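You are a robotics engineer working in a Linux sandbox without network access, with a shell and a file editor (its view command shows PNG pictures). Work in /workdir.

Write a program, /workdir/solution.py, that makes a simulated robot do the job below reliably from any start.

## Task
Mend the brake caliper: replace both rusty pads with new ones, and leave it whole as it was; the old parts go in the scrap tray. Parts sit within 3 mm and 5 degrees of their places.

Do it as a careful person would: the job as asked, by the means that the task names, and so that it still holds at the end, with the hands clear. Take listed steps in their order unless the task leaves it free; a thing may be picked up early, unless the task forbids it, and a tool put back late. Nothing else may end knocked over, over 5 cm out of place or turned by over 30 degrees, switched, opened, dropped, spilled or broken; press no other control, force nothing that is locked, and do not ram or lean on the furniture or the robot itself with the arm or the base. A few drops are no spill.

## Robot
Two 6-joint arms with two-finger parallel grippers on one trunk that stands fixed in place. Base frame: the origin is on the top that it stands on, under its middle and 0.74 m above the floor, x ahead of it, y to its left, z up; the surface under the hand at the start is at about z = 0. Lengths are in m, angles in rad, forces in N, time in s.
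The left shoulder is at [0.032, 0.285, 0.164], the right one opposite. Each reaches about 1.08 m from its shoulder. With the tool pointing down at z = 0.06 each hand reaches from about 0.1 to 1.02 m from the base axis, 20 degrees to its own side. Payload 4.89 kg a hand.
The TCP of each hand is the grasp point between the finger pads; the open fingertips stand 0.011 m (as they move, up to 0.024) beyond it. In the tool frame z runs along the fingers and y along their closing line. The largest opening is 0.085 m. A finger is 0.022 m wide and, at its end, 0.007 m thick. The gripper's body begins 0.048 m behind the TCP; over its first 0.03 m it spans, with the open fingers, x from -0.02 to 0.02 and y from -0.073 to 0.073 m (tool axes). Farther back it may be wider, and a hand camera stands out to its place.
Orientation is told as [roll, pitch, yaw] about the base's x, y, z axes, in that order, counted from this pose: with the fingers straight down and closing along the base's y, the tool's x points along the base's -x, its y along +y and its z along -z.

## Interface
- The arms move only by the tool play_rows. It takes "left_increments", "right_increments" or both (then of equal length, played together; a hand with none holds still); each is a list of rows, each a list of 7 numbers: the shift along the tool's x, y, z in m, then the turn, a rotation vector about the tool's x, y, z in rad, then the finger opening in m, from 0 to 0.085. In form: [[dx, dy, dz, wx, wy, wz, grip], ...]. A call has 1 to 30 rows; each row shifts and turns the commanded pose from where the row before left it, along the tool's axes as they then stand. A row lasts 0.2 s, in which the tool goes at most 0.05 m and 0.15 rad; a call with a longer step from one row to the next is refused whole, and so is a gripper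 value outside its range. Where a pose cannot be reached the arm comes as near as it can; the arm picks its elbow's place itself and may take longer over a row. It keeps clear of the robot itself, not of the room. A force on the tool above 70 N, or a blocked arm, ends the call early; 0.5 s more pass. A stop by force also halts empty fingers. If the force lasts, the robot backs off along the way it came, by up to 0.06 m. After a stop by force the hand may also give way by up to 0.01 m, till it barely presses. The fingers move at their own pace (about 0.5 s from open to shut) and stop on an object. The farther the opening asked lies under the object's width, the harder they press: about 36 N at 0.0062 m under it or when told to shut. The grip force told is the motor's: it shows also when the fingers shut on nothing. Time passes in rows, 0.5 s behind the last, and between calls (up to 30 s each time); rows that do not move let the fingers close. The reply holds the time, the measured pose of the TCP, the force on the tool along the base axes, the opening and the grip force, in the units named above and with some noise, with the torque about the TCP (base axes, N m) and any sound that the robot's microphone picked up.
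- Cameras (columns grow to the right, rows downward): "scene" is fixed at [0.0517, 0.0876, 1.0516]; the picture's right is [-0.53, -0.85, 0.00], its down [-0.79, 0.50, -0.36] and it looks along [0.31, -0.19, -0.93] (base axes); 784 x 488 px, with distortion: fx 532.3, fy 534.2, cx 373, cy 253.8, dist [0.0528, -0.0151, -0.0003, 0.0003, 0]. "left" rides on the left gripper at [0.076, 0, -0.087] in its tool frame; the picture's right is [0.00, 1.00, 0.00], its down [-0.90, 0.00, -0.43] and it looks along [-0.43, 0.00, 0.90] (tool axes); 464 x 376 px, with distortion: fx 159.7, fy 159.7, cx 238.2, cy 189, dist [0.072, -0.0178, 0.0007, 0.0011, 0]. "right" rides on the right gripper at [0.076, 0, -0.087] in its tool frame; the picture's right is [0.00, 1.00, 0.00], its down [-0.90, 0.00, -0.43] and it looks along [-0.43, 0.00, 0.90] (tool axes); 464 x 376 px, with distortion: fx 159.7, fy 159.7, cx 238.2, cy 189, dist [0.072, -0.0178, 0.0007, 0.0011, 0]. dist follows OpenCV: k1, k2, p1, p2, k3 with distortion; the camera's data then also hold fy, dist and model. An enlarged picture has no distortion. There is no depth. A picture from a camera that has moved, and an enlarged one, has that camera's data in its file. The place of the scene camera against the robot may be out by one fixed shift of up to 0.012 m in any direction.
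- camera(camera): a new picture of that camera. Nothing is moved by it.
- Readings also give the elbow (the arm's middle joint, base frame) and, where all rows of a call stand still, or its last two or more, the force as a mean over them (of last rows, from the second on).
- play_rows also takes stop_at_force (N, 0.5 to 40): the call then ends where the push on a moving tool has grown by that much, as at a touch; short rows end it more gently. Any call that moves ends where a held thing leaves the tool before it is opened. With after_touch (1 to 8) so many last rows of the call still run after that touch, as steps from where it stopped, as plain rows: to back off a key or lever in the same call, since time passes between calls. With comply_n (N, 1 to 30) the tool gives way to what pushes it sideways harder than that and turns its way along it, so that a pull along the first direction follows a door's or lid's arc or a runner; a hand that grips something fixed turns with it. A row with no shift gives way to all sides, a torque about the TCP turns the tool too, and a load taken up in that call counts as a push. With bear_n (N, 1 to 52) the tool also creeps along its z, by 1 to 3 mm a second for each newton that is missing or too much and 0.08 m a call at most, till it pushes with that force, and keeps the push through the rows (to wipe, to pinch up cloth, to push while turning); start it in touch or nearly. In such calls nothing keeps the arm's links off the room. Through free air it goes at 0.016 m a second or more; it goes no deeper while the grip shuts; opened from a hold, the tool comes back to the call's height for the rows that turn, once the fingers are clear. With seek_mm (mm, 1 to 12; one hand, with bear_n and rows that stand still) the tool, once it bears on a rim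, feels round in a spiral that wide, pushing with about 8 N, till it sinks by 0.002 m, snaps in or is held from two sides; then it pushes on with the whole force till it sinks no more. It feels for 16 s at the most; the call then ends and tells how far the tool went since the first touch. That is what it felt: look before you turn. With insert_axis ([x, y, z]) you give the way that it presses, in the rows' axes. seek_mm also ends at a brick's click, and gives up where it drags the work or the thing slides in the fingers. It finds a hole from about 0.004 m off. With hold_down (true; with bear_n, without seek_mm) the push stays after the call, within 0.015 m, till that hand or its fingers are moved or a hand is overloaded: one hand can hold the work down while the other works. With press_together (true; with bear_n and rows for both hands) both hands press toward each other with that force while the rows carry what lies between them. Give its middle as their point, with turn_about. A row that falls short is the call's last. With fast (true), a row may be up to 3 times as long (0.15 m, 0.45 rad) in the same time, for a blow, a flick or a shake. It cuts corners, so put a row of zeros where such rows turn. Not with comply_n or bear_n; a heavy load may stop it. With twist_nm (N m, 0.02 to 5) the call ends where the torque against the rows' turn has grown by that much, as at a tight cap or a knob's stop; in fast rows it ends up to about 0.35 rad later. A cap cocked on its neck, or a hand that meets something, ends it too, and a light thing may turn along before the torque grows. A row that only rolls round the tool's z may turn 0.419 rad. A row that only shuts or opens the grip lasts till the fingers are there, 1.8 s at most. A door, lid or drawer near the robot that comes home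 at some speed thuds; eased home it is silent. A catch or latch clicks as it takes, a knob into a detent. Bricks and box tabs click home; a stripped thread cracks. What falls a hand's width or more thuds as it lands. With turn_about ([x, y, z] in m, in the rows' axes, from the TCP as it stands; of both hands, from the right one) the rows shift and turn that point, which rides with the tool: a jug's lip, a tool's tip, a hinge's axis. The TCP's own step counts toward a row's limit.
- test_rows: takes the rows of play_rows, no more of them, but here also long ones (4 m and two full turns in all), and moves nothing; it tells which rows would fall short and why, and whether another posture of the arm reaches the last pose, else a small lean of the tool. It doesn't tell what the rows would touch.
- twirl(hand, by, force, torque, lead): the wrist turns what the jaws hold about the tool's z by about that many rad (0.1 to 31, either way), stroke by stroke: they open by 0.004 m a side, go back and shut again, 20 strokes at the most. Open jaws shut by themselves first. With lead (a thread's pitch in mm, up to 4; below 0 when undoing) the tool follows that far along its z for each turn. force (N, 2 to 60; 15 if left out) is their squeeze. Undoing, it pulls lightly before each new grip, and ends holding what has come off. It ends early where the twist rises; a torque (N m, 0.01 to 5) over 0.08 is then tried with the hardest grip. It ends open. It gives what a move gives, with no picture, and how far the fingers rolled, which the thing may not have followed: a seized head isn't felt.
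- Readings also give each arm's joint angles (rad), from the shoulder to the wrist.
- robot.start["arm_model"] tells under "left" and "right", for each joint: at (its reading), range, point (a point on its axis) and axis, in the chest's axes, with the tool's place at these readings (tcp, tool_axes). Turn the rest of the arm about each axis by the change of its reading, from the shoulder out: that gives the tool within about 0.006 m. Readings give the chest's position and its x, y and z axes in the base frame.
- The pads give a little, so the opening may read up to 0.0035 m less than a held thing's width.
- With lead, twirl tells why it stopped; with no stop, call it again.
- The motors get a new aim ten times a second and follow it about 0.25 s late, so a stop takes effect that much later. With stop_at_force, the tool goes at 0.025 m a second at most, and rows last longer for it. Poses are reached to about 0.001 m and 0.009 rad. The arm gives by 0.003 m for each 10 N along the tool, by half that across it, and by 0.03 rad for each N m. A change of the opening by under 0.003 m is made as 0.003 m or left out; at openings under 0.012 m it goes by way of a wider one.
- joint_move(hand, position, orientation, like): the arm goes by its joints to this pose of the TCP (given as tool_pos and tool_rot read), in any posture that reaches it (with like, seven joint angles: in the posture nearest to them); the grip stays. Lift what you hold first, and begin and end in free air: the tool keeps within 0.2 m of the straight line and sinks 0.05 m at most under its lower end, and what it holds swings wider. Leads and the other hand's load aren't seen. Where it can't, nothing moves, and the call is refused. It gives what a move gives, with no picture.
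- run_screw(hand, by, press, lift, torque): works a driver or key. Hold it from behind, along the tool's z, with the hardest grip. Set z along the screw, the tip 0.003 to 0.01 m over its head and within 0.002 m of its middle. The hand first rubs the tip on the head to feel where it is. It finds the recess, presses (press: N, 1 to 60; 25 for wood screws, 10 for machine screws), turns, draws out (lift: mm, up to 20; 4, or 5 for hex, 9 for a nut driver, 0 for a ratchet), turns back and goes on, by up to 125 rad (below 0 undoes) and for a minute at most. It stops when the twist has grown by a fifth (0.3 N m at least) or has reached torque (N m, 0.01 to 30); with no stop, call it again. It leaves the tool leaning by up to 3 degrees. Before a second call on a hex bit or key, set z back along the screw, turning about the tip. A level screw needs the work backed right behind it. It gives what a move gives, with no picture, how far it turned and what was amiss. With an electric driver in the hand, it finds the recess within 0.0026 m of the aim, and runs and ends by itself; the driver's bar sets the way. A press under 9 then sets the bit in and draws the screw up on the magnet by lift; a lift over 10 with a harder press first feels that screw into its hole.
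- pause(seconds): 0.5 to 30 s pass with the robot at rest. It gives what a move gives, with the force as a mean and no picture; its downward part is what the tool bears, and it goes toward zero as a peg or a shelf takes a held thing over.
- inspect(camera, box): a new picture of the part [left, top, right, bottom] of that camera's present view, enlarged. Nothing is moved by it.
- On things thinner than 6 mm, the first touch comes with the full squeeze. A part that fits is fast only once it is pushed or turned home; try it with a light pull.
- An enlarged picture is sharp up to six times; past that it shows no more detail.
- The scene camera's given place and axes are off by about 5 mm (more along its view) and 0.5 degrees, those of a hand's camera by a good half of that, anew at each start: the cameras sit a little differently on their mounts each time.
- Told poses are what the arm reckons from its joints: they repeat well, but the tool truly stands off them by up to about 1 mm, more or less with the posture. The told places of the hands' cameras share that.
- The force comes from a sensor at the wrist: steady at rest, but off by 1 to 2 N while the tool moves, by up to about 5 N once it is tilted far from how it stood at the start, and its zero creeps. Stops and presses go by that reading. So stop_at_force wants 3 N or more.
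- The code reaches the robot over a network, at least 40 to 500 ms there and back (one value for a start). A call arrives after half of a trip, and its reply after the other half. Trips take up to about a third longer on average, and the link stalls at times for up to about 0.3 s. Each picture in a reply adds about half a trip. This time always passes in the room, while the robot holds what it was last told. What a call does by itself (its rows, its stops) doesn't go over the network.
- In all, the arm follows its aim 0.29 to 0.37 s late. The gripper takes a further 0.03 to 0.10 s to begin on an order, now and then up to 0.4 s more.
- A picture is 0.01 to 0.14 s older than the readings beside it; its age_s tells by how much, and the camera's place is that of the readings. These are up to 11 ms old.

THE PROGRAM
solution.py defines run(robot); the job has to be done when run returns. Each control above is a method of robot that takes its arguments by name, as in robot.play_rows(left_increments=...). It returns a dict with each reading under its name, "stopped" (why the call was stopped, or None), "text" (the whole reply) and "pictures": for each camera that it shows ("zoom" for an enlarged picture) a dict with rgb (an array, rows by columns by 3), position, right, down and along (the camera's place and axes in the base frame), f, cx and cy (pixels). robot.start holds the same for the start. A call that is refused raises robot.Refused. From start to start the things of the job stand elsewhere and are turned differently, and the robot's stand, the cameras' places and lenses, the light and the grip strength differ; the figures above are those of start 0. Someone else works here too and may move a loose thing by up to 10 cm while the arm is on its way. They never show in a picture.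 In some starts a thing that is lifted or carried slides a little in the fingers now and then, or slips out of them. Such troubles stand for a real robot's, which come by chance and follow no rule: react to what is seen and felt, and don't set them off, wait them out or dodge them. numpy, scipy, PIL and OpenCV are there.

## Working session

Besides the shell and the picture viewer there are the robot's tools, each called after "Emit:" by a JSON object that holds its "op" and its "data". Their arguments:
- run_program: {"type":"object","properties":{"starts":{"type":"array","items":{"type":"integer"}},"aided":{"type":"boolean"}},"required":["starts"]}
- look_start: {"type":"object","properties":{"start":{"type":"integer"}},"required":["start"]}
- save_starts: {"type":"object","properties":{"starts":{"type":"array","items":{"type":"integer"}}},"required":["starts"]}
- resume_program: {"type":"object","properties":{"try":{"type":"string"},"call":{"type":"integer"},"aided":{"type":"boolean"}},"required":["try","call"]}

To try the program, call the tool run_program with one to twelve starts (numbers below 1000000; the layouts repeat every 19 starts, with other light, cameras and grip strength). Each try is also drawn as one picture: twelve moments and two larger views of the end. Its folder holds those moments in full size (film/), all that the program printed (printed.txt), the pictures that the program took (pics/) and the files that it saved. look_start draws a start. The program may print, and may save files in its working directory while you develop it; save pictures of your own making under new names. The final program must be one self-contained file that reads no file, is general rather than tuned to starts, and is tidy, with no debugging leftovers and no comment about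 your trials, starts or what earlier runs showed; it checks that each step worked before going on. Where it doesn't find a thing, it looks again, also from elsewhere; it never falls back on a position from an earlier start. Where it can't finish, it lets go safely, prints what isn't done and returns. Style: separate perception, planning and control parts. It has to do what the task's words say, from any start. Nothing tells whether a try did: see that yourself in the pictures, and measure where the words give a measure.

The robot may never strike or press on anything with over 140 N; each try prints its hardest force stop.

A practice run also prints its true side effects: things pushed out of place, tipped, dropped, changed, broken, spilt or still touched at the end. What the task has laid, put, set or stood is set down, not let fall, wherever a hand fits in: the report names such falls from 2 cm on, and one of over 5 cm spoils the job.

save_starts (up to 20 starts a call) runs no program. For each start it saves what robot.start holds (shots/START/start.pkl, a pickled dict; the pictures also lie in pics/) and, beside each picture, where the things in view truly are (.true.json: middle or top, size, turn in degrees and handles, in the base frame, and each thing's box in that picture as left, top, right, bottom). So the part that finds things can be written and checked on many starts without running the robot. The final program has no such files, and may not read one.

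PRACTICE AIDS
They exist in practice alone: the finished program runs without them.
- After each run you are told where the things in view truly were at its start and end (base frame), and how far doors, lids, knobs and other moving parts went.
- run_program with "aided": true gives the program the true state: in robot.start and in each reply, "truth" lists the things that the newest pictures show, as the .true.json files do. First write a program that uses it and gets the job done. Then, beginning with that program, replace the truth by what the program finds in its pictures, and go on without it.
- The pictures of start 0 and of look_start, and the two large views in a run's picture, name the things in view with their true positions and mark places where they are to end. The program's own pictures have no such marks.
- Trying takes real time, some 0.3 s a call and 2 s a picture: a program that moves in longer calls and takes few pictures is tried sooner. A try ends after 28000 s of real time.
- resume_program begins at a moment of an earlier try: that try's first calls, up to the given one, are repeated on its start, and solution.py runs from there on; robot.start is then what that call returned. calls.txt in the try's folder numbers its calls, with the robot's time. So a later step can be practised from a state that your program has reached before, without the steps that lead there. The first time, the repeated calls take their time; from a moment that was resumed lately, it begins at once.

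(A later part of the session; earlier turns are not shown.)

Emit:
{"op": "run_program", "data": {"starts": [700,701,702,703,704,705,706,707,708,709]}}

```text
start 700: the program ran to its end; ended at 855 s after 403 calls; force stops 0; side effects: none; picture: runs/047_start700/film.png
truly, at the start (base frame, m): new blue pad middle [0.281, -0.298, 0.054], turned -64.0 degrees; new blue pad middle [0.229, -0.323, 0.054], turned 116.0 degrees; anti-rattle plate middle [0.28, -0.06, 0.123], turned -90.0 degrees; retaining pin middle [0.274, -0.034, 0.119], turned -90.0 degrees; retaining pin middle [0.274, -0.086, 0.119], turned -90.0 degrees; rusty pad middle [0.303, -0.06, 0.096], turned -90.0 degrees; rusty pad middle [0.257, -0.06, 0.096], turned 90.0 degrees; scrap tray inside top [0.265, 0.195, 0.004], turned -90.0 degrees; leaflet middle [0.545, -0.095, 0.133], turned -93.0 degrees; pad stand middle [0.255, -0.311, 0.017], turned -64.0 degrees; four-piston caliper middle [0.28, -0.06, 0.065], turned -90.0 degrees; firing order chart middle [0.861, -0.06, 0.133], turned 90.0 degrees
truly, at the end (base frame, m): new blue pad middle [0.299, -0.059, 0.096], turned -90.0 degrees; new blue pad middle [0.263, -0.059, 0.096], turned 90.0 degrees; anti-rattle plate middle [0.281, -0.059, 0.123], turned -90.0 degrees; retaining pin middle [0.275, -0.034, 0.12], turned -90.0 degrees; retaining pin middle [0.275, -0.086, 0.12], turned -91.0 degrees; rusty pad middle [0.296, 0.225, 0.01], turned -1.0 degrees; rusty pad middle [0.234, 0.167, 0.008], turned 180.0 degrees; scrap tray inside top [0.265, 0.195, 0.004], turned -90.0 degrees; leaflet middle [0.545, -0.095, 0.133], turned -93.0 degrees
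find: caliper
find: pad stand
find: scrap tray
survey: caliper
draw: pin
draw: pin
lay aside: anti-rattle plate
scrap: rusty pad
scrap: rusty pad
seat: new pad
seat: new pad
seat: anti-rattle plate
push home: pin
push home: pin
review: caliper
The caliper is mended.

start 701: the program ran to its end; ended at 802 s after 398 calls; force stops 0; side effects: none; picture: runs/047_start701/film.png
truly, at the start (base frame, m): new blue pad middle [0.374, -0.296, 0.054], turned -92.0 degrees; new blue pad middle [0.316, -0.294, 0.054], turned 88.0 degrees; anti-rattle plate middle [0.33, -0.06, 0.123], turned -90.0 degrees; retaining pin middle [0.324, -0.034, 0.119], turned -90.0 degrees; retaining pin middle [0.324, -0.086, 0.119], turned -90.0 degrees; rusty pad middle [0.353, -0.06, 0.096], turned -90.0 degrees; rusty pad middle [0.307, -0.06, 0.096], turned 90.0 degrees; scrap tray inside top [0.315, 0.195, 0.004], turned -90.0 degrees; leaflet middle [0.616, -0.071, 0.133], turned -88.0 degrees; four-piston caliper middle [0.33, -0.06, 0.065], turned -90.0 degrees; pad stand middle [0.345, -0.295, 0.017], turned -92.0 degrees; scrap tray middle [0.315, 0.195, 0.014], turned -90.0 degrees
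truly, at the end (base frame, m): new blue pad middle [0.349, -0.061, 0.096], turned -90.0 degrees; new blue pad middle [0.313, -0.06, 0.096], turned 90.0 degrees; anti-rattle plate middle [0.331, -0.061, 0.123], turned -90.0 degrees; retaining pin middle [0.325, -0.035, 0.12], turned -90.0 degrees; retaining pin middle [0.325, -0.087, 0.12], turned -90.0 degrees; rusty pad middle [0.348, 0.236, 0.012], turned -2.0 degrees; rusty pad middle [0.286, 0.166, 0.008], turned 180.0 degrees; scrap tray inside top [0.315, 0.195, 0.004], turned -90.0 degrees; leaflet middle [0.616, -0.071, 0.133], turned -88.0 degrees; pad stand middle [0.344, -0.295, 0.017], turned -92.0 degrees
find: caliper
find: pad stand
find: scrap tray
survey: caliper
draw: pin
draw: pin
lay aside: anti-rattle plate
scrap: rusty pad
scrap: rusty pad
seat: new pad
seat: new pad
seat: anti-rattle plate
push home: pin
push home: pin
review: caliper
The caliper is mended.

start 702: the program ran to its end; ended at 820 s after 402 calls; force stops 0; side effects: none; picture: runs/047_start702/film.png
truly, at the start (base frame, m): new blue pad middle [0.325, -0.182, 0.054], turned -126.0 degrees; new blue pad middle [0.278, -0.148, 0.054], turned 54.0 degrees; anti-rattle plate middle [0.38, 0.04, 0.123], turned -90.0 degrees; retaining pin middle [0.374, 0.066, 0.119], turned -90.0 degrees; retaining pin middle [0.374, 0.014, 0.119], turned -90.0 degrees; rusty pad middle [0.403, 0.04, 0.096], turned -90.0 degrees; rusty pad middle [0.357, 0.04, 0.096], turned 90.0 degrees; scrap tray inside top [0.365, 0.295, 0.004], turned -90.0 degrees; leaflet middle [0.609, 0.14, 0.133], turned -99.0 degrees; pad stand middle [0.301, -0.165, 0.017], turned -126.0 degrees; four-piston caliper middle [0.38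, 0.04, 0.065], turned -90.0 degrees; scrap tray middle [0.365, 0.295, 0.014], turned -90.0 degrees
truly, at the end (base frame, m): new blue pad middle [0.399, 0.039, 0.096], turned -90.0 degrees; new blue pad middle [0.363, 0.041, 0.096], turned 90.0 degrees; anti-rattle plate middle [0.381, 0.041, 0.123], turned -90.0 degrees; retaining pin middle [0.375, 0.066, 0.12], turned -90.0 degrees; retaining pin middle [0.375, 0.014, 0.12], turned -90.0 degrees; rusty pad middle [0.399, 0.335, 0.012], turned -1.0 degrees; rusty pad middle [0.333, 0.266, 0.008], turned 180.0 degrees; scrap tray inside top [0.365, 0.295, 0.004], turned -90.0 degrees; leaflet middle [0.609, 0.14, 0.133], turned -99.0 degrees; scrap tray middle [0.365, 0.295, 0.014], turned -90.0 degrees
find: caliper
find: pad stand
find: scrap tray
survey: caliper
draw: pin
draw: pin
lay aside: anti-rattle plate
scrap: rusty pad
scrap: rusty pad
seat: new pad
seat: new pad
seat: anti-rattle plate
push home: pin
push home: pin
review: caliper
The caliper is mended.

start 703: the program ran to its end; ended at 903 s after 393 calls; force stops 0; side effects: none; picture: runs/047_start703/film.png
truly, at the start (base frame, m): new blue pad middle [0.224, -0.282, 0.054], turned -126.0 degrees; new blue pad middle [0.177, -0.247, 0.054], turned 54.0 degrees; anti-rattle plate middle [0.33, -0.01, 0.123], turned -90.0 degrees; retaining pin middle [0.324, 0.016, 0.119], turned -90.0 degrees; retaining pin middle [0.324, -0.036, 0.119], turned -90.0 degrees; rusty pad middle [0.353, -0.01, 0.096], turned -90.0 degrees; rusty pad middle [0.307, -0.01, 0.096], turned 90.0 degrees; scrap tray inside top [0.315, 0.245, 0.004], turned -90.0 degrees; leaflet middle [0.583, 0.085, 0.133], turned -91.0 degrees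; four-piston caliper middle [0.33, -0.01, 0.065], turned -90.0 degrees; scrap tray middle [0.315, 0.245, 0.014], turned -90.0 degrees; pad stand middle [0.201, -0.265, 0.017], turned -126.0 degrees
truly, at the end (base frame, m): new blue pad middle [0.349, -0.01, 0.096], turned -90.0 degrees; new blue pad middle [0.313, -0.01, 0.096], turned 90.0 degrees; anti-rattle plate middle [0.33, -0.011, 0.123], turned -90.0 degrees; retaining pin middle [0.325, 0.016, 0.12], turned -90.0 degrees; retaining pin middle [0.325, -0.037, 0.12], turned -89.0 degrees; rusty pad middle [0.347, 0.285, 0.012], turned -2.0 degrees; rusty pad middle [0.285, 0.221, 0.008], turned 180.0 degrees; scrap tray inside top [0.315, 0.245, 0.004], turned -90.0 degrees; leaflet middle [0.583, 0.085, 0.133], turned -91.0 degrees
find: caliper
find: pad stand
find: scrap tray
survey: caliper
draw: pin
draw: pin
lay aside: anti-rattle plate
scrap: rusty pad
scrap: rusty pad
seat: new pad
seat: new pad
seat: anti-rattle plate
push home: pin
push home: pin
review: caliper
The caliper is mended.

start 704: the program ran to its end; ended at 809 s after 402 calls; force stops 0; side effects: none; picture: runs/047_start704/film.png
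truly, at the start (base frame, m): new blue pad middle [0.304, -0.315, 0.054], turned -73.0 degrees; new blue pad middle [0.249, -0.332, 0.054], turned 107.0 degrees; anti-rattle plate middle [0.33, -0.06, 0.123], turned -90.0 degrees; retaining pin middle [0.324, -0.034, 0.119], turned -90.0 degrees; retaining pin middle [0.324, -0.086, 0.119], turned -90.0 degrees; rusty pad middle [0.353, -0.06, 0.096], turned -90.0 degrees; rusty pad middle [0.307, -0.06, 0.096], turned 90.0 degrees; scrap tray inside top [0.315, 0.195, 0.004], turned -90.0 degrees; leaflet middle [0.559, 0.016, 0.133], turned -100.0 degrees; four-piston caliper middle [0.33, -0.06, 0.065], turned -90.0 degrees; scrap tray middle [0.315, 0.195, 0.014], turned -90.0 degrees; firing order chart middle [0.911, -0.06, 0.133], turned 90.0 degrees
truly, at the end (base frame, m): new blue pad middle [0.35, -0.06, 0.096], turned -90.0 degrees; new blue pad middle [0.314, -0.059, 0.096], turned 90.0 degrees; anti-rattle plate middle [0.331, -0.059, 0.123], turned -90.0 degrees; retaining pin middle [0.326, -0.033, 0.12], turned -90.0 degrees; retaining pin middle [0.326, -0.085, 0.12], turned -90.0 degrees; rusty pad middle [0.35, 0.237, 0.012], turned -4.0 degrees; rusty pad middle [0.283, 0.166, 0.008], turned 180.0 degrees; scrap tray inside top [0.315, 0.195, 0.004], turned -90.0 degrees; leaflet middle [0.559, 0.016, 0.133], turned -100.0 degrees
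find: caliper
find: pad stand
find: scrap tray
survey: caliper
draw: pin
draw: pin
lay aside: anti-rattle plate
scrap: rusty pad
scrap: rusty pad
seat: new pad
seat: new pad
seat: anti-rattle plate
push home: pin
push home: pin
review: caliper
The caliper is mended.

start 705: the program ran to its end; ended at 827 s after 394 calls; force stops 0; side effects: none; picture: runs/047_start705/film.png
truly, at the start (base frame, m): new blue pad middle [0.312, -0.158, 0.054], turned -88.0 degrees; new blue pad middle [0.254, -0.159, 0.054], turned 92.0 degrees; anti-rattle plate middle [0.28, 0.04, 0.123], turned -90.0 degrees; retaining pin middle [0.274, 0.066, 0.119], turned -90.0 degrees; retaining pin middle [0.274, 0.014, 0.119], turned -90.0 degrees; rusty pad middle [0.303, 0.04, 0.096], turned -90.0 degrees; rusty pad middle [0.257, 0.04, 0.096], turned 90.0 degrees; scrap tray inside top [0.265, 0.295, 0.004], turned -90.0 degrees; leaflet middle [0.489, 0.106, 0.133], turned -89.0 degrees; pad stand middle [0.283, -0.159, 0.017], turned -88.0 degrees; four-piston caliper middle [0.28, 0.04, 0.065], turned -90.0 degrees; scrap tray middle [0.265, 0.295, 0.014], turned -90.0 degrees; firing order chart middle [0.861, 0.04, 0.133], turned 90.0 degrees
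truly, at the end (base frame, m): new blue pad middle [0.299, 0.041, 0.096], turned -90.0 degrees; new blue pad middle [0.263, 0.04, 0.096], turned 90.0 degrees; anti-rattle plate middle [0.281, 0.04, 0.123], turned -90.0 degrees; retaining pin middle [0.275, 0.066, 0.119], turned -90.0 degrees; retaining pin middle [0.275, 0.014, 0.12], turned -90.0 degrees; rusty pad middle [0.296, 0.326, 0.011], turned -1.0 degrees; rusty pad middle [0.237, 0.269, 0.008], turned 177.0 degrees; scrap tray inside top [0.265, 0.295, 0.004], turned -90.0 degrees; leaflet middle [0.489, 0.106, 0.133], turned -89.0 degrees
find: caliper
find: pad stand
find: scrap tray
survey: caliper
draw: pin
draw: pin
lay aside: anti-rattle plate
scrap: rusty pad
scrap: rusty pad
seat: new pad
seat: new pad
seat: anti-rattle plate
push home: pin
push home: pin
review: caliper
The caliper is mended.

start 706: the program ran to its end; ended at 915 s after 398 calls; force stops 0; side effects: none; picture: runs/047_start706/film.png
truly, at the start (base frame, m): new blue pad middle [0.25, -0.301, 0.054], turned -98.0 degrees; new blue pad middle [0.192, -0.293, 0.054], turned 82.0 degrees; anti-rattle plate middle [0.28, -0.06, 0.123], turned -90.0 degrees; retaining pin middle [0.274, -0.034, 0.119], turned -90.0 degrees; retaining pin middle [0.274, -0.086, 0.119], turned -90.0 degrees; rusty pad middle [0.303, -0.06, 0.096], turned -90.0 degrees; rusty pad middle [0.257, -0.06, 0.096], turned 90.0 degrees; scrap tray inside top [0.265, 0.195, 0.004], turned -90.0 degrees; leaflet middle [0.519, -0.167, 0.133], turned -77.0 degrees; pad stand middle [0.221, -0.297, 0.017], turned -98.0 degrees; four-piston caliper middle [0.28, -0.06, 0.065], turned -90.0 degrees; scrap tray middle [0.265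, 0.195, 0.014], turned -90.0 degrees
truly, at the end (base frame, m): new blue pad middle [0.299, -0.059, 0.096], turned -90.0 degrees; new blue pad middle [0.263, -0.06, 0.096], turned 90.0 degrees; anti-rattle plate middle [0.28, -0.06, 0.123], turned -90.0 degrees; retaining pin middle [0.275, -0.034, 0.12], turned -90.0 degrees; retaining pin middle [0.275, -0.086, 0.12], turned -89.0 degrees; rusty pad middle [0.296, 0.227, 0.01], turned 0.0 degrees; rusty pad middle [0.235, 0.167, 0.008], turned -179.0 degrees; scrap tray inside top [0.265, 0.195, 0.004], turned -90.0 degrees; leaflet middle [0.519, -0.167, 0.133], turned -77.0 degrees
find: caliper
find: pad stand
find: scrap tray
survey: caliper
draw: pin
draw: pin
lay aside: anti-rattle plate
scrap: rusty pad
scrap: rusty pad
seat: new pad
seat: new pad
seat: anti-rattle plate
push home: pin
push home: pin
review: caliper
The caliper is mended.

start 707: the program ran to its end; ended at 839 s after 401 calls; force stops 0; side effects: none; picture: runs/047_start707/film.png
truly, at the start (base frame, m): new blue pad middle [0.475, -0.228, 0.054], turned -122.0 degrees; new blue pad middle [0.426, -0.197, 0.054], turned 58.0 degrees; anti-rattle plate middle [0.38, 0.04, 0.123], turned -90.0 degrees; retaining pin middle [0.374, 0.066, 0.119], turned -90.0 degrees; retaining pin middle [0.374, 0.014, 0.119], turned -90.0 degrees; rusty pad middle [0.403, 0.04, 0.096], turned -90.0 degrees; rusty pad middle [0.357, 0.04, 0.096], turned 90.0 degrees; scrap tray inside top [0.365, 0.295, 0.004], turned -90.0 degrees; leaflet middle [0.617, 0.153, 0.133], turned -94.0 degrees; four-piston caliper middle [0.38, 0.04, 0.065], turned -90.0 degrees; pad stand middle [0.451, -0.212, 0.017], turned -122.0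 degrees; scrap tray middle [0.365, 0.295, 0.014], turned -90.0 degrees
truly, at the end (base frame, m): new blue pad middle [0.399, 0.039, 0.096], turned -90.0 degrees; new blue pad middle [0.363, 0.039, 0.096], turned 90.0 degrees; anti-rattle plate middle [0.381, 0.039, 0.123], turned -90.0 degrees; retaining pin middle [0.375, 0.066, 0.12], turned -90.0 degrees; retaining pin middle [0.375, 0.014, 0.12], turned -90.0 degrees; rusty pad middle [0.364, 0.345, 0.008], turned -90.0 degrees; rusty pad middle [0.365, 0.242, 0.008], turned 90.0 degrees; scrap tray inside top [0.365, 0.295, 0.004], turned -90.0 degrees; leaflet middle [0.617, 0.153, 0.133], turned -94.0 degrees; pad stand middle [0.451, -0.212, 0.017], turned -122.0 degrees; scrap tray middle [0.365, 0.295, 0.014], turned -90.0 degrees
find: caliper
find: pad stand
find: scrap tray
survey: caliper
draw: pin
draw: pin
lay aside: anti-rattle plate
scrap: rusty pad
scrap: rusty pad
seat: new pad
seat: new pad
seat: anti-rattle plate
push home: pin
push home: pin
review: caliper
The caliper is mended.

start 708: the program ran to its end; ended at 960 s after 441 calls; force stops 0; side effects: none; picture: runs/047_start708/film.png
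truly, at the start (base frame, m): new blue pad middle [0.424, -0.335, 0.054], turned -114.0 degrees; new blue pad middle [0.371, -0.311, 0.054], turned 66.0 degrees; anti-rattle plate middle [0.33, -0.06, 0.123], turned -90.0 degrees; retaining pin middle [0.324, -0.034, 0.119], turned -90.0 degrees; retaining pin middle [0.324, -0.086, 0.119], turned -90.0 degrees; rusty pad middle [0.353, -0.06, 0.096], turned -90.0 degrees; rusty pad middle [0.307, -0.06, 0.096], turned 90.0 degrees; scrap tray inside top [0.315, 0.195, 0.004], turned -90.0 degrees; leaflet middle [0.609, -0.051, 0.133], turned -86.0 degrees; scrap tray middle [0.315, 0.195, 0.014], turned -90.0 degrees; four-piston caliper middle [0.33, -0.06, 0.065], turned -90.0 degrees; pad stand middle [0.398, -0.323, 0.017], turned -114.0 degrees
truly, at the end (base frame, m): new blue pad middle [0.349, -0.061, 0.096], turned -90.0 degrees; new blue pad middle [0.313, -0.061, 0.096], turned 90.0 degrees; anti-rattle plate middle [0.33, -0.061, 0.123], turned -90.0 degrees; retaining pin middle [0.325, -0.034, 0.12], turned -90.0 degrees; retaining pin middle [0.325, -0.086, 0.12], turned -90.0 degrees; rusty pad middle [0.313, 0.246, 0.008], turned -90.0 degrees; rusty pad middle [0.314, 0.141, 0.008], turned 90.0 degrees; scrap tray inside top [0.315, 0.195, 0.004], turned -90.0 degrees; leaflet middle [0.609, -0.051, 0.133], turned -86.0 degrees; pad stand middle [0.397, -0.323, 0.017], turned -114.0 degrees
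find: caliper
find: pad stand
find: scrap tray
survey: caliper
draw: pin
draw: pin
lay aside: anti-rattle plate
scrap: rusty pad
scrap: rusty pad
seat: new pad
seat: new pad
seat: new pad
seat: anti-rattle plate
  the anti-rattle plate is not where it was expected
find: anti-rattle plate
seat: anti-rattle plate
push home: pin
push home: pin
review: caliper
The caliper is mended.

start 709: the program ran to its end; ended at 816 s after 395 calls; force stops 0; side effects: none; picture: runs/047_start709/film.png
truly, at the start (base frame, m): new blue pad middle [0.388, -0.231, 0.054], turned -110.0 degrees; new blue pad middle [0.334, -0.21, 0.054], turned 70.0 degrees; anti-rattle plate middle [0.28, -0.01, 0.123], turned -90.0 degrees; retaining pin middle [0.274, 0.016, 0.119], turned -90.0 degrees; retaining pin middle [0.274, -0.036, 0.119], turned -90.0 degrees; rusty pad middle [0.303, -0.01, 0.096], turned -90.0 degrees; rusty pad middle [0.257, -0.01, 0.096], turned 90.0 degrees; scrap tray inside top [0.265, 0.245, 0.004], turned -90.0 degrees; leaflet middle [0.574, -0.011, 0.133], turned -90.0 degrees; firing order chart middle [0.861, -0.01, 0.133], turned 90.0 degrees; pad stand middle [0.361, -0.221, 0.017], turned -110.0 degrees
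truly, at the end (base frame, m): new blue pad middle [0.3, -0.01, 0.096], turned -90.0 degrees; new blue pad middle [0.264, -0.01, 0.096], turned 90.0 degrees; anti-rattle plate middle [0.281, -0.01, 0.123], turned -90.0 degrees; retaining pin middle [0.276, 0.016, 0.12], turned -90.0 degrees; retaining pin middle [0.276, -0.036, 0.12], turned -90.0 degrees; rusty pad middle [0.26, 0.296, 0.008], turned -90.0 degrees; rusty pad middle [0.264, 0.194, 0.008], turned 90.0 degrees; scrap tray inside top [0.265, 0.245, 0.004], turned -90.0 degrees; leaflet middle [0.574, -0.011, 0.133], turned -90.0 degrees; pad stand middle [0.361, -0.22, 0.017], turned -110.0 degrees
find: caliper
find: pad stand
find: scrap tray
survey: caliper
draw: pin
draw: pin
lay aside: anti-rattle plate
scrap: rusty pad
scrap: rusty pad
seat: new pad
seat: new pad
seat: anti-rattle plate
push home: pin
push home: pin
review: caliper
The caliper is mended.
```

View /workdir/runs/047_start708/film.png

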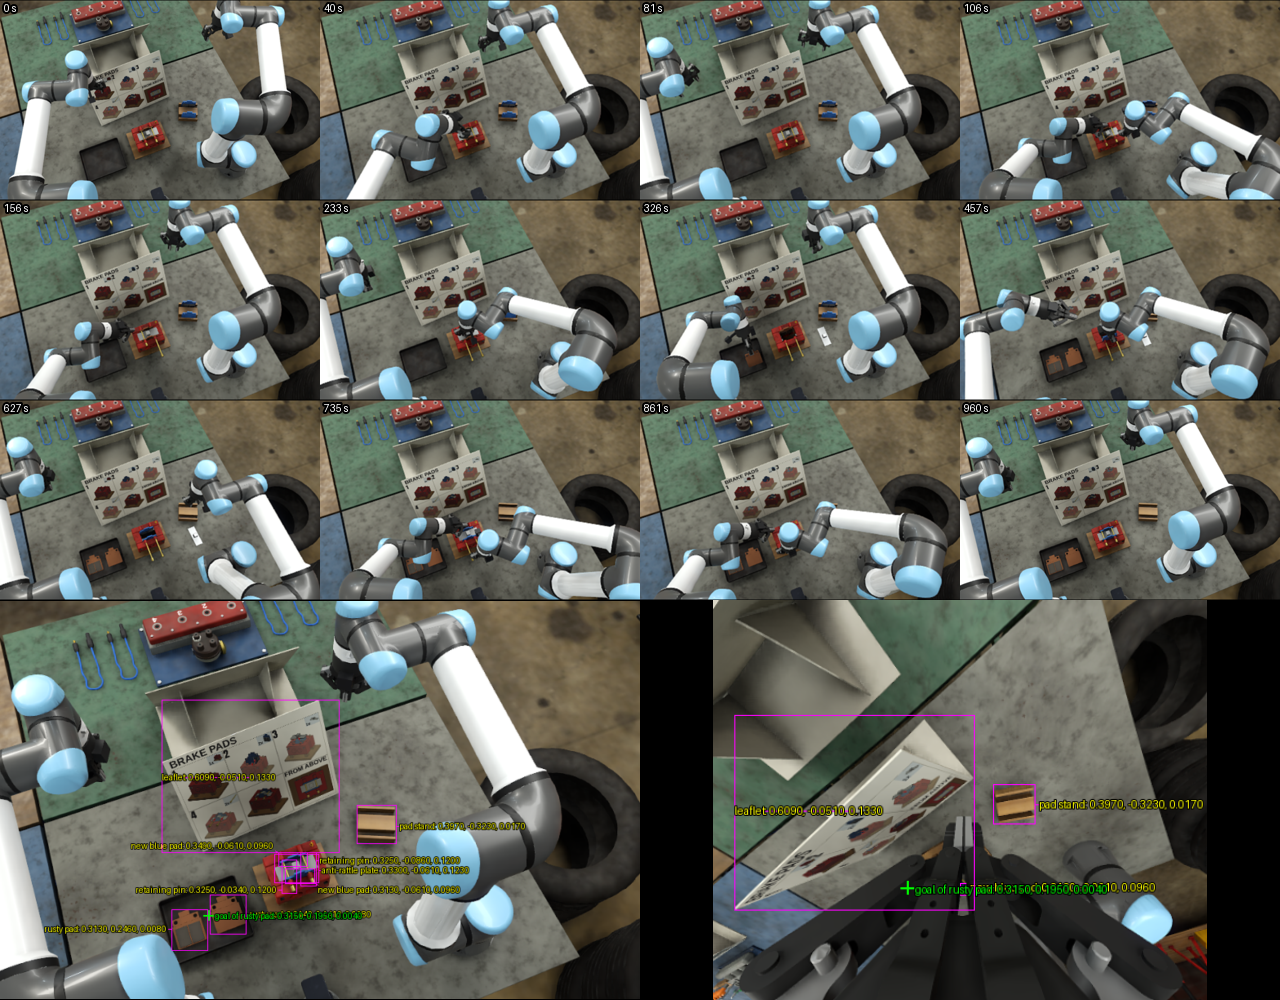

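```bash
cd /workdir && ls runs/047_start708 runs/047_start708/film; ls runs/047_start708/pics | wc -l; sed -n 1,5p runs/047_start708/calls.txt | cut -c1-250
```

```text
runs/047_start708:
calls.txt
film
film.png
pics
printed.txt
solution.py

runs/047_start708/film:
00_0s.png
01_40s.png
02_81s.png
03_106s.png
04_156s.png
05_233s.png
06_326s.png
07_457s.png
08_627s.png
09_735s.png
10_861s.png
11_960s.png
194
1 3.2 s play_rows
2 9.7 s play_rows
3 10.0 s inspect
4 10.4 s inspect
5 15.2 s play_rows
```

```bash
cd /workdir && awk '$2>440 && $2<680 && $4=="inspect" {printf "%s@%s ", $1, $2}' runs/047_start708/calls.txt; echo; ls runs/047_start708/pics | grep png | tr '\n' ' '; grep -c inspect runs/047_start708/calls.txt
```

```text
188@440.1 199@470.2 200@470.8 204@478.6 206@481.1 217@504.0 218@504.6 233@540.3 234@541.0 237@544.5 238@545.1 247@564.9 248@565.4 259@595.5 260@596.1 264@605.9 266@608.6 269@618.3 271@621.4 273@624.7 275@627.5 281@642.5 284@647.2 295@673.6 296@674.2 
000_left.png 000_right.png 000_scene.png 004_zoom.png 005_zoom.png 008_zoom.png 009_zoom.png 013_zoom.png 016_zoom.png 018_zoom.png 021_zoom.png 024_zoom.png 027_zoom.png 031_zoom.png 034_zoom.png 036_zoom.png 039_zoom.png 042_zoom.png 058_zoom.png 060_zoom.png 075_zoom.png 078_zoom.png 094_zoom.png 096_zoom.png 112_zoom.png 114_zoom.png 123_zoom.png 125_zoom.png 142_zoom.png 145_zoom.png 150_zoom.png 152_zoom.png 164_zoom.png 174_zoom.png 176_zoom.png 179_zoom.png 182_zoom.png 193_zoom.png 203_zoom.png 205_zoom.png 211_zoom.png 213_zoom.png 226_zoom.png 227_zoom.png 239_zoom.png 240_zoom.png 244_zoom.png 246_zoom.png 258_zoom.png 259_zoom.png 276_zoom.png 277_zoom.png 280_zoom.png 281_zoom.png 291_zoom.png 292_zoom.png 304_zoom.png 305_zoom.png 309_zoom.png 311_zoom.png 314_zoom.png 316_zoom.png 318_zoom.png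 321_zoom.png 327_zoom.png 330_zoom.png 342_zoom.png 343_zoom.png 354_zoom.png 355_zoom.png 367_zoom.png 369_zoom.png 395_zoom.png 397_zoom.png 407_zoom.png 409_zoom.png 423_zoom.png 425_zoom.png 453_zoom.png 455_zoom.png 465_zoom.png 468_zoom.png 473_zoom.png 475_zoom.png 477_zoom.png 479_zoom.png 482_zoom.png 483_zoom.png 484_zoom.png 485_zoom.png 486_zoom.png 487_zoom.png 488_zoom.png 489_zoom.png 490_zoom.png 491_zoom.png 492_zoom.png 94
```

```bash
cd /workdir && python - <<'E'
import cv2,numpy as np
d='runs/047_start708/pics/'
ids=[226,227,239,240,244,246,258,259,276,277,280,281,291,292,304,305,309,311,314,316]
ims=[]
for i in ids:
    im=cv2.imread(d+f'{i:03d}_zoom.png'); im=cv2.resize(im,(400,324),interpolation=cv2.INTER_AREA)
    cv2.putText(im,str(i),(5,20),0,0.7,(0,255,255),2); ims.append(im)
cv2.imwrite('/tmp/m708.jpg',np.vstack([np.hstack(ims[k:k+4]) for k in range(0,20,4)]))
E
```

```text
(no output)
```

View /tmp/m708.jpg

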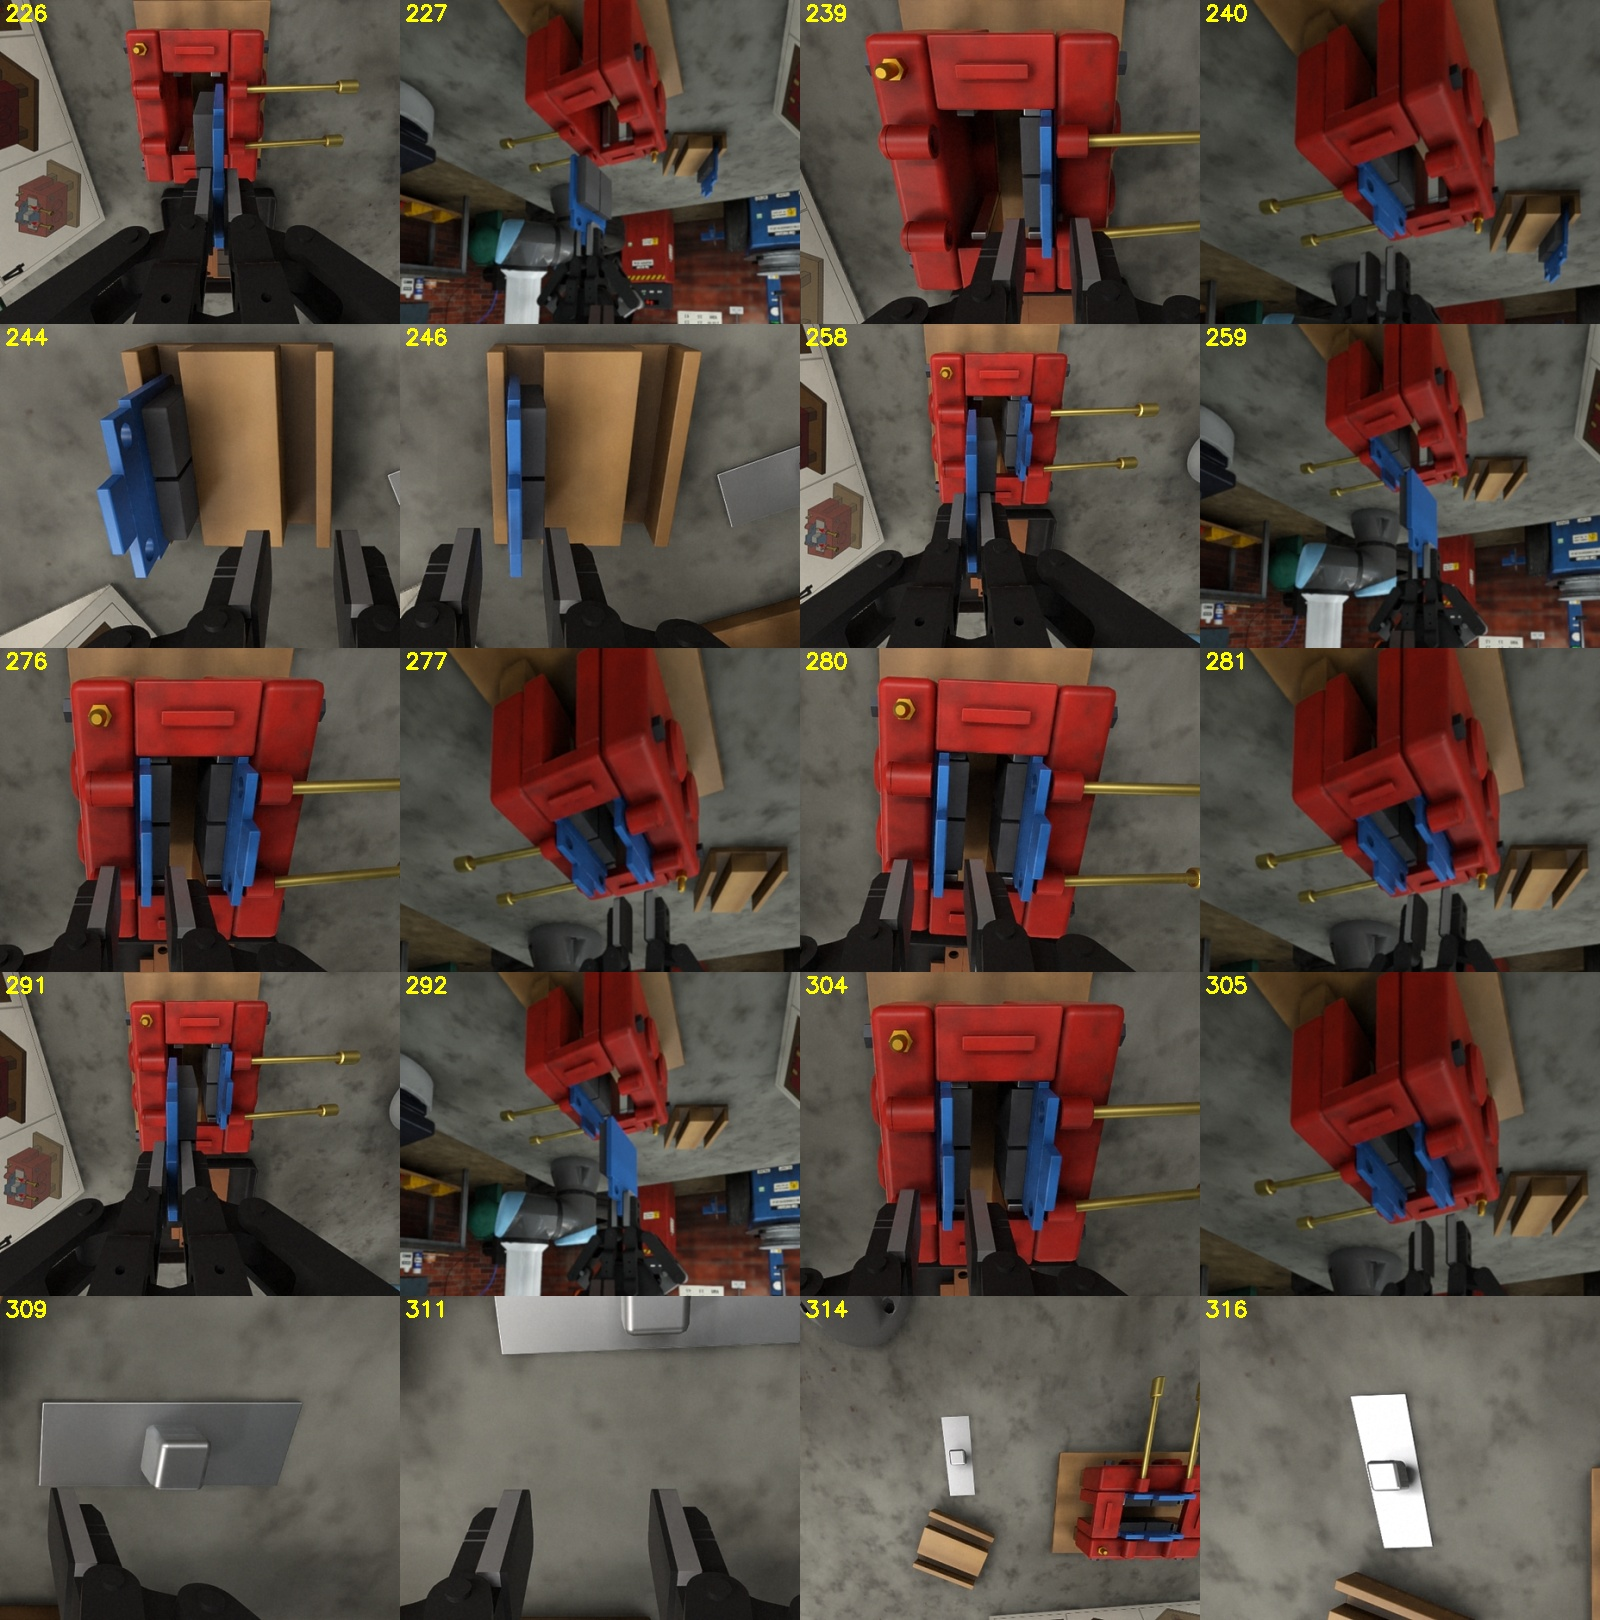

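```bash
cd /workdir && python - <<'E'
import cv2,numpy as np,glob
ims=[]
for s in range(700,710):
    f=sorted(glob.glob(f'runs/047_start{s}/pics/*_zoom.png'))
    a=cv2.resize(cv2.imread(f[-11]),(370,300),interpolation=cv2.INTER_AREA)
    e=cv2.imread(sorted(glob.glob(f'runs/047_start{s}/film/11_*'))[0]); e=cv2.resize(e,(482,300),interpolation=cv2.INTER_AREA)
    cv2.putText(a,str(s),(5,22),0,0.8,(0,255,255),2); ims.append(np.hstack([a,e]))
cv2.imwrite('/tmp/ends.jpg',np.vstack([np.hstack(ims[k:k+2]) for k in range(0,10,2)]))
E
cmp solution.py runs/047_start709/solution.py && echo same
```

```text
same
```

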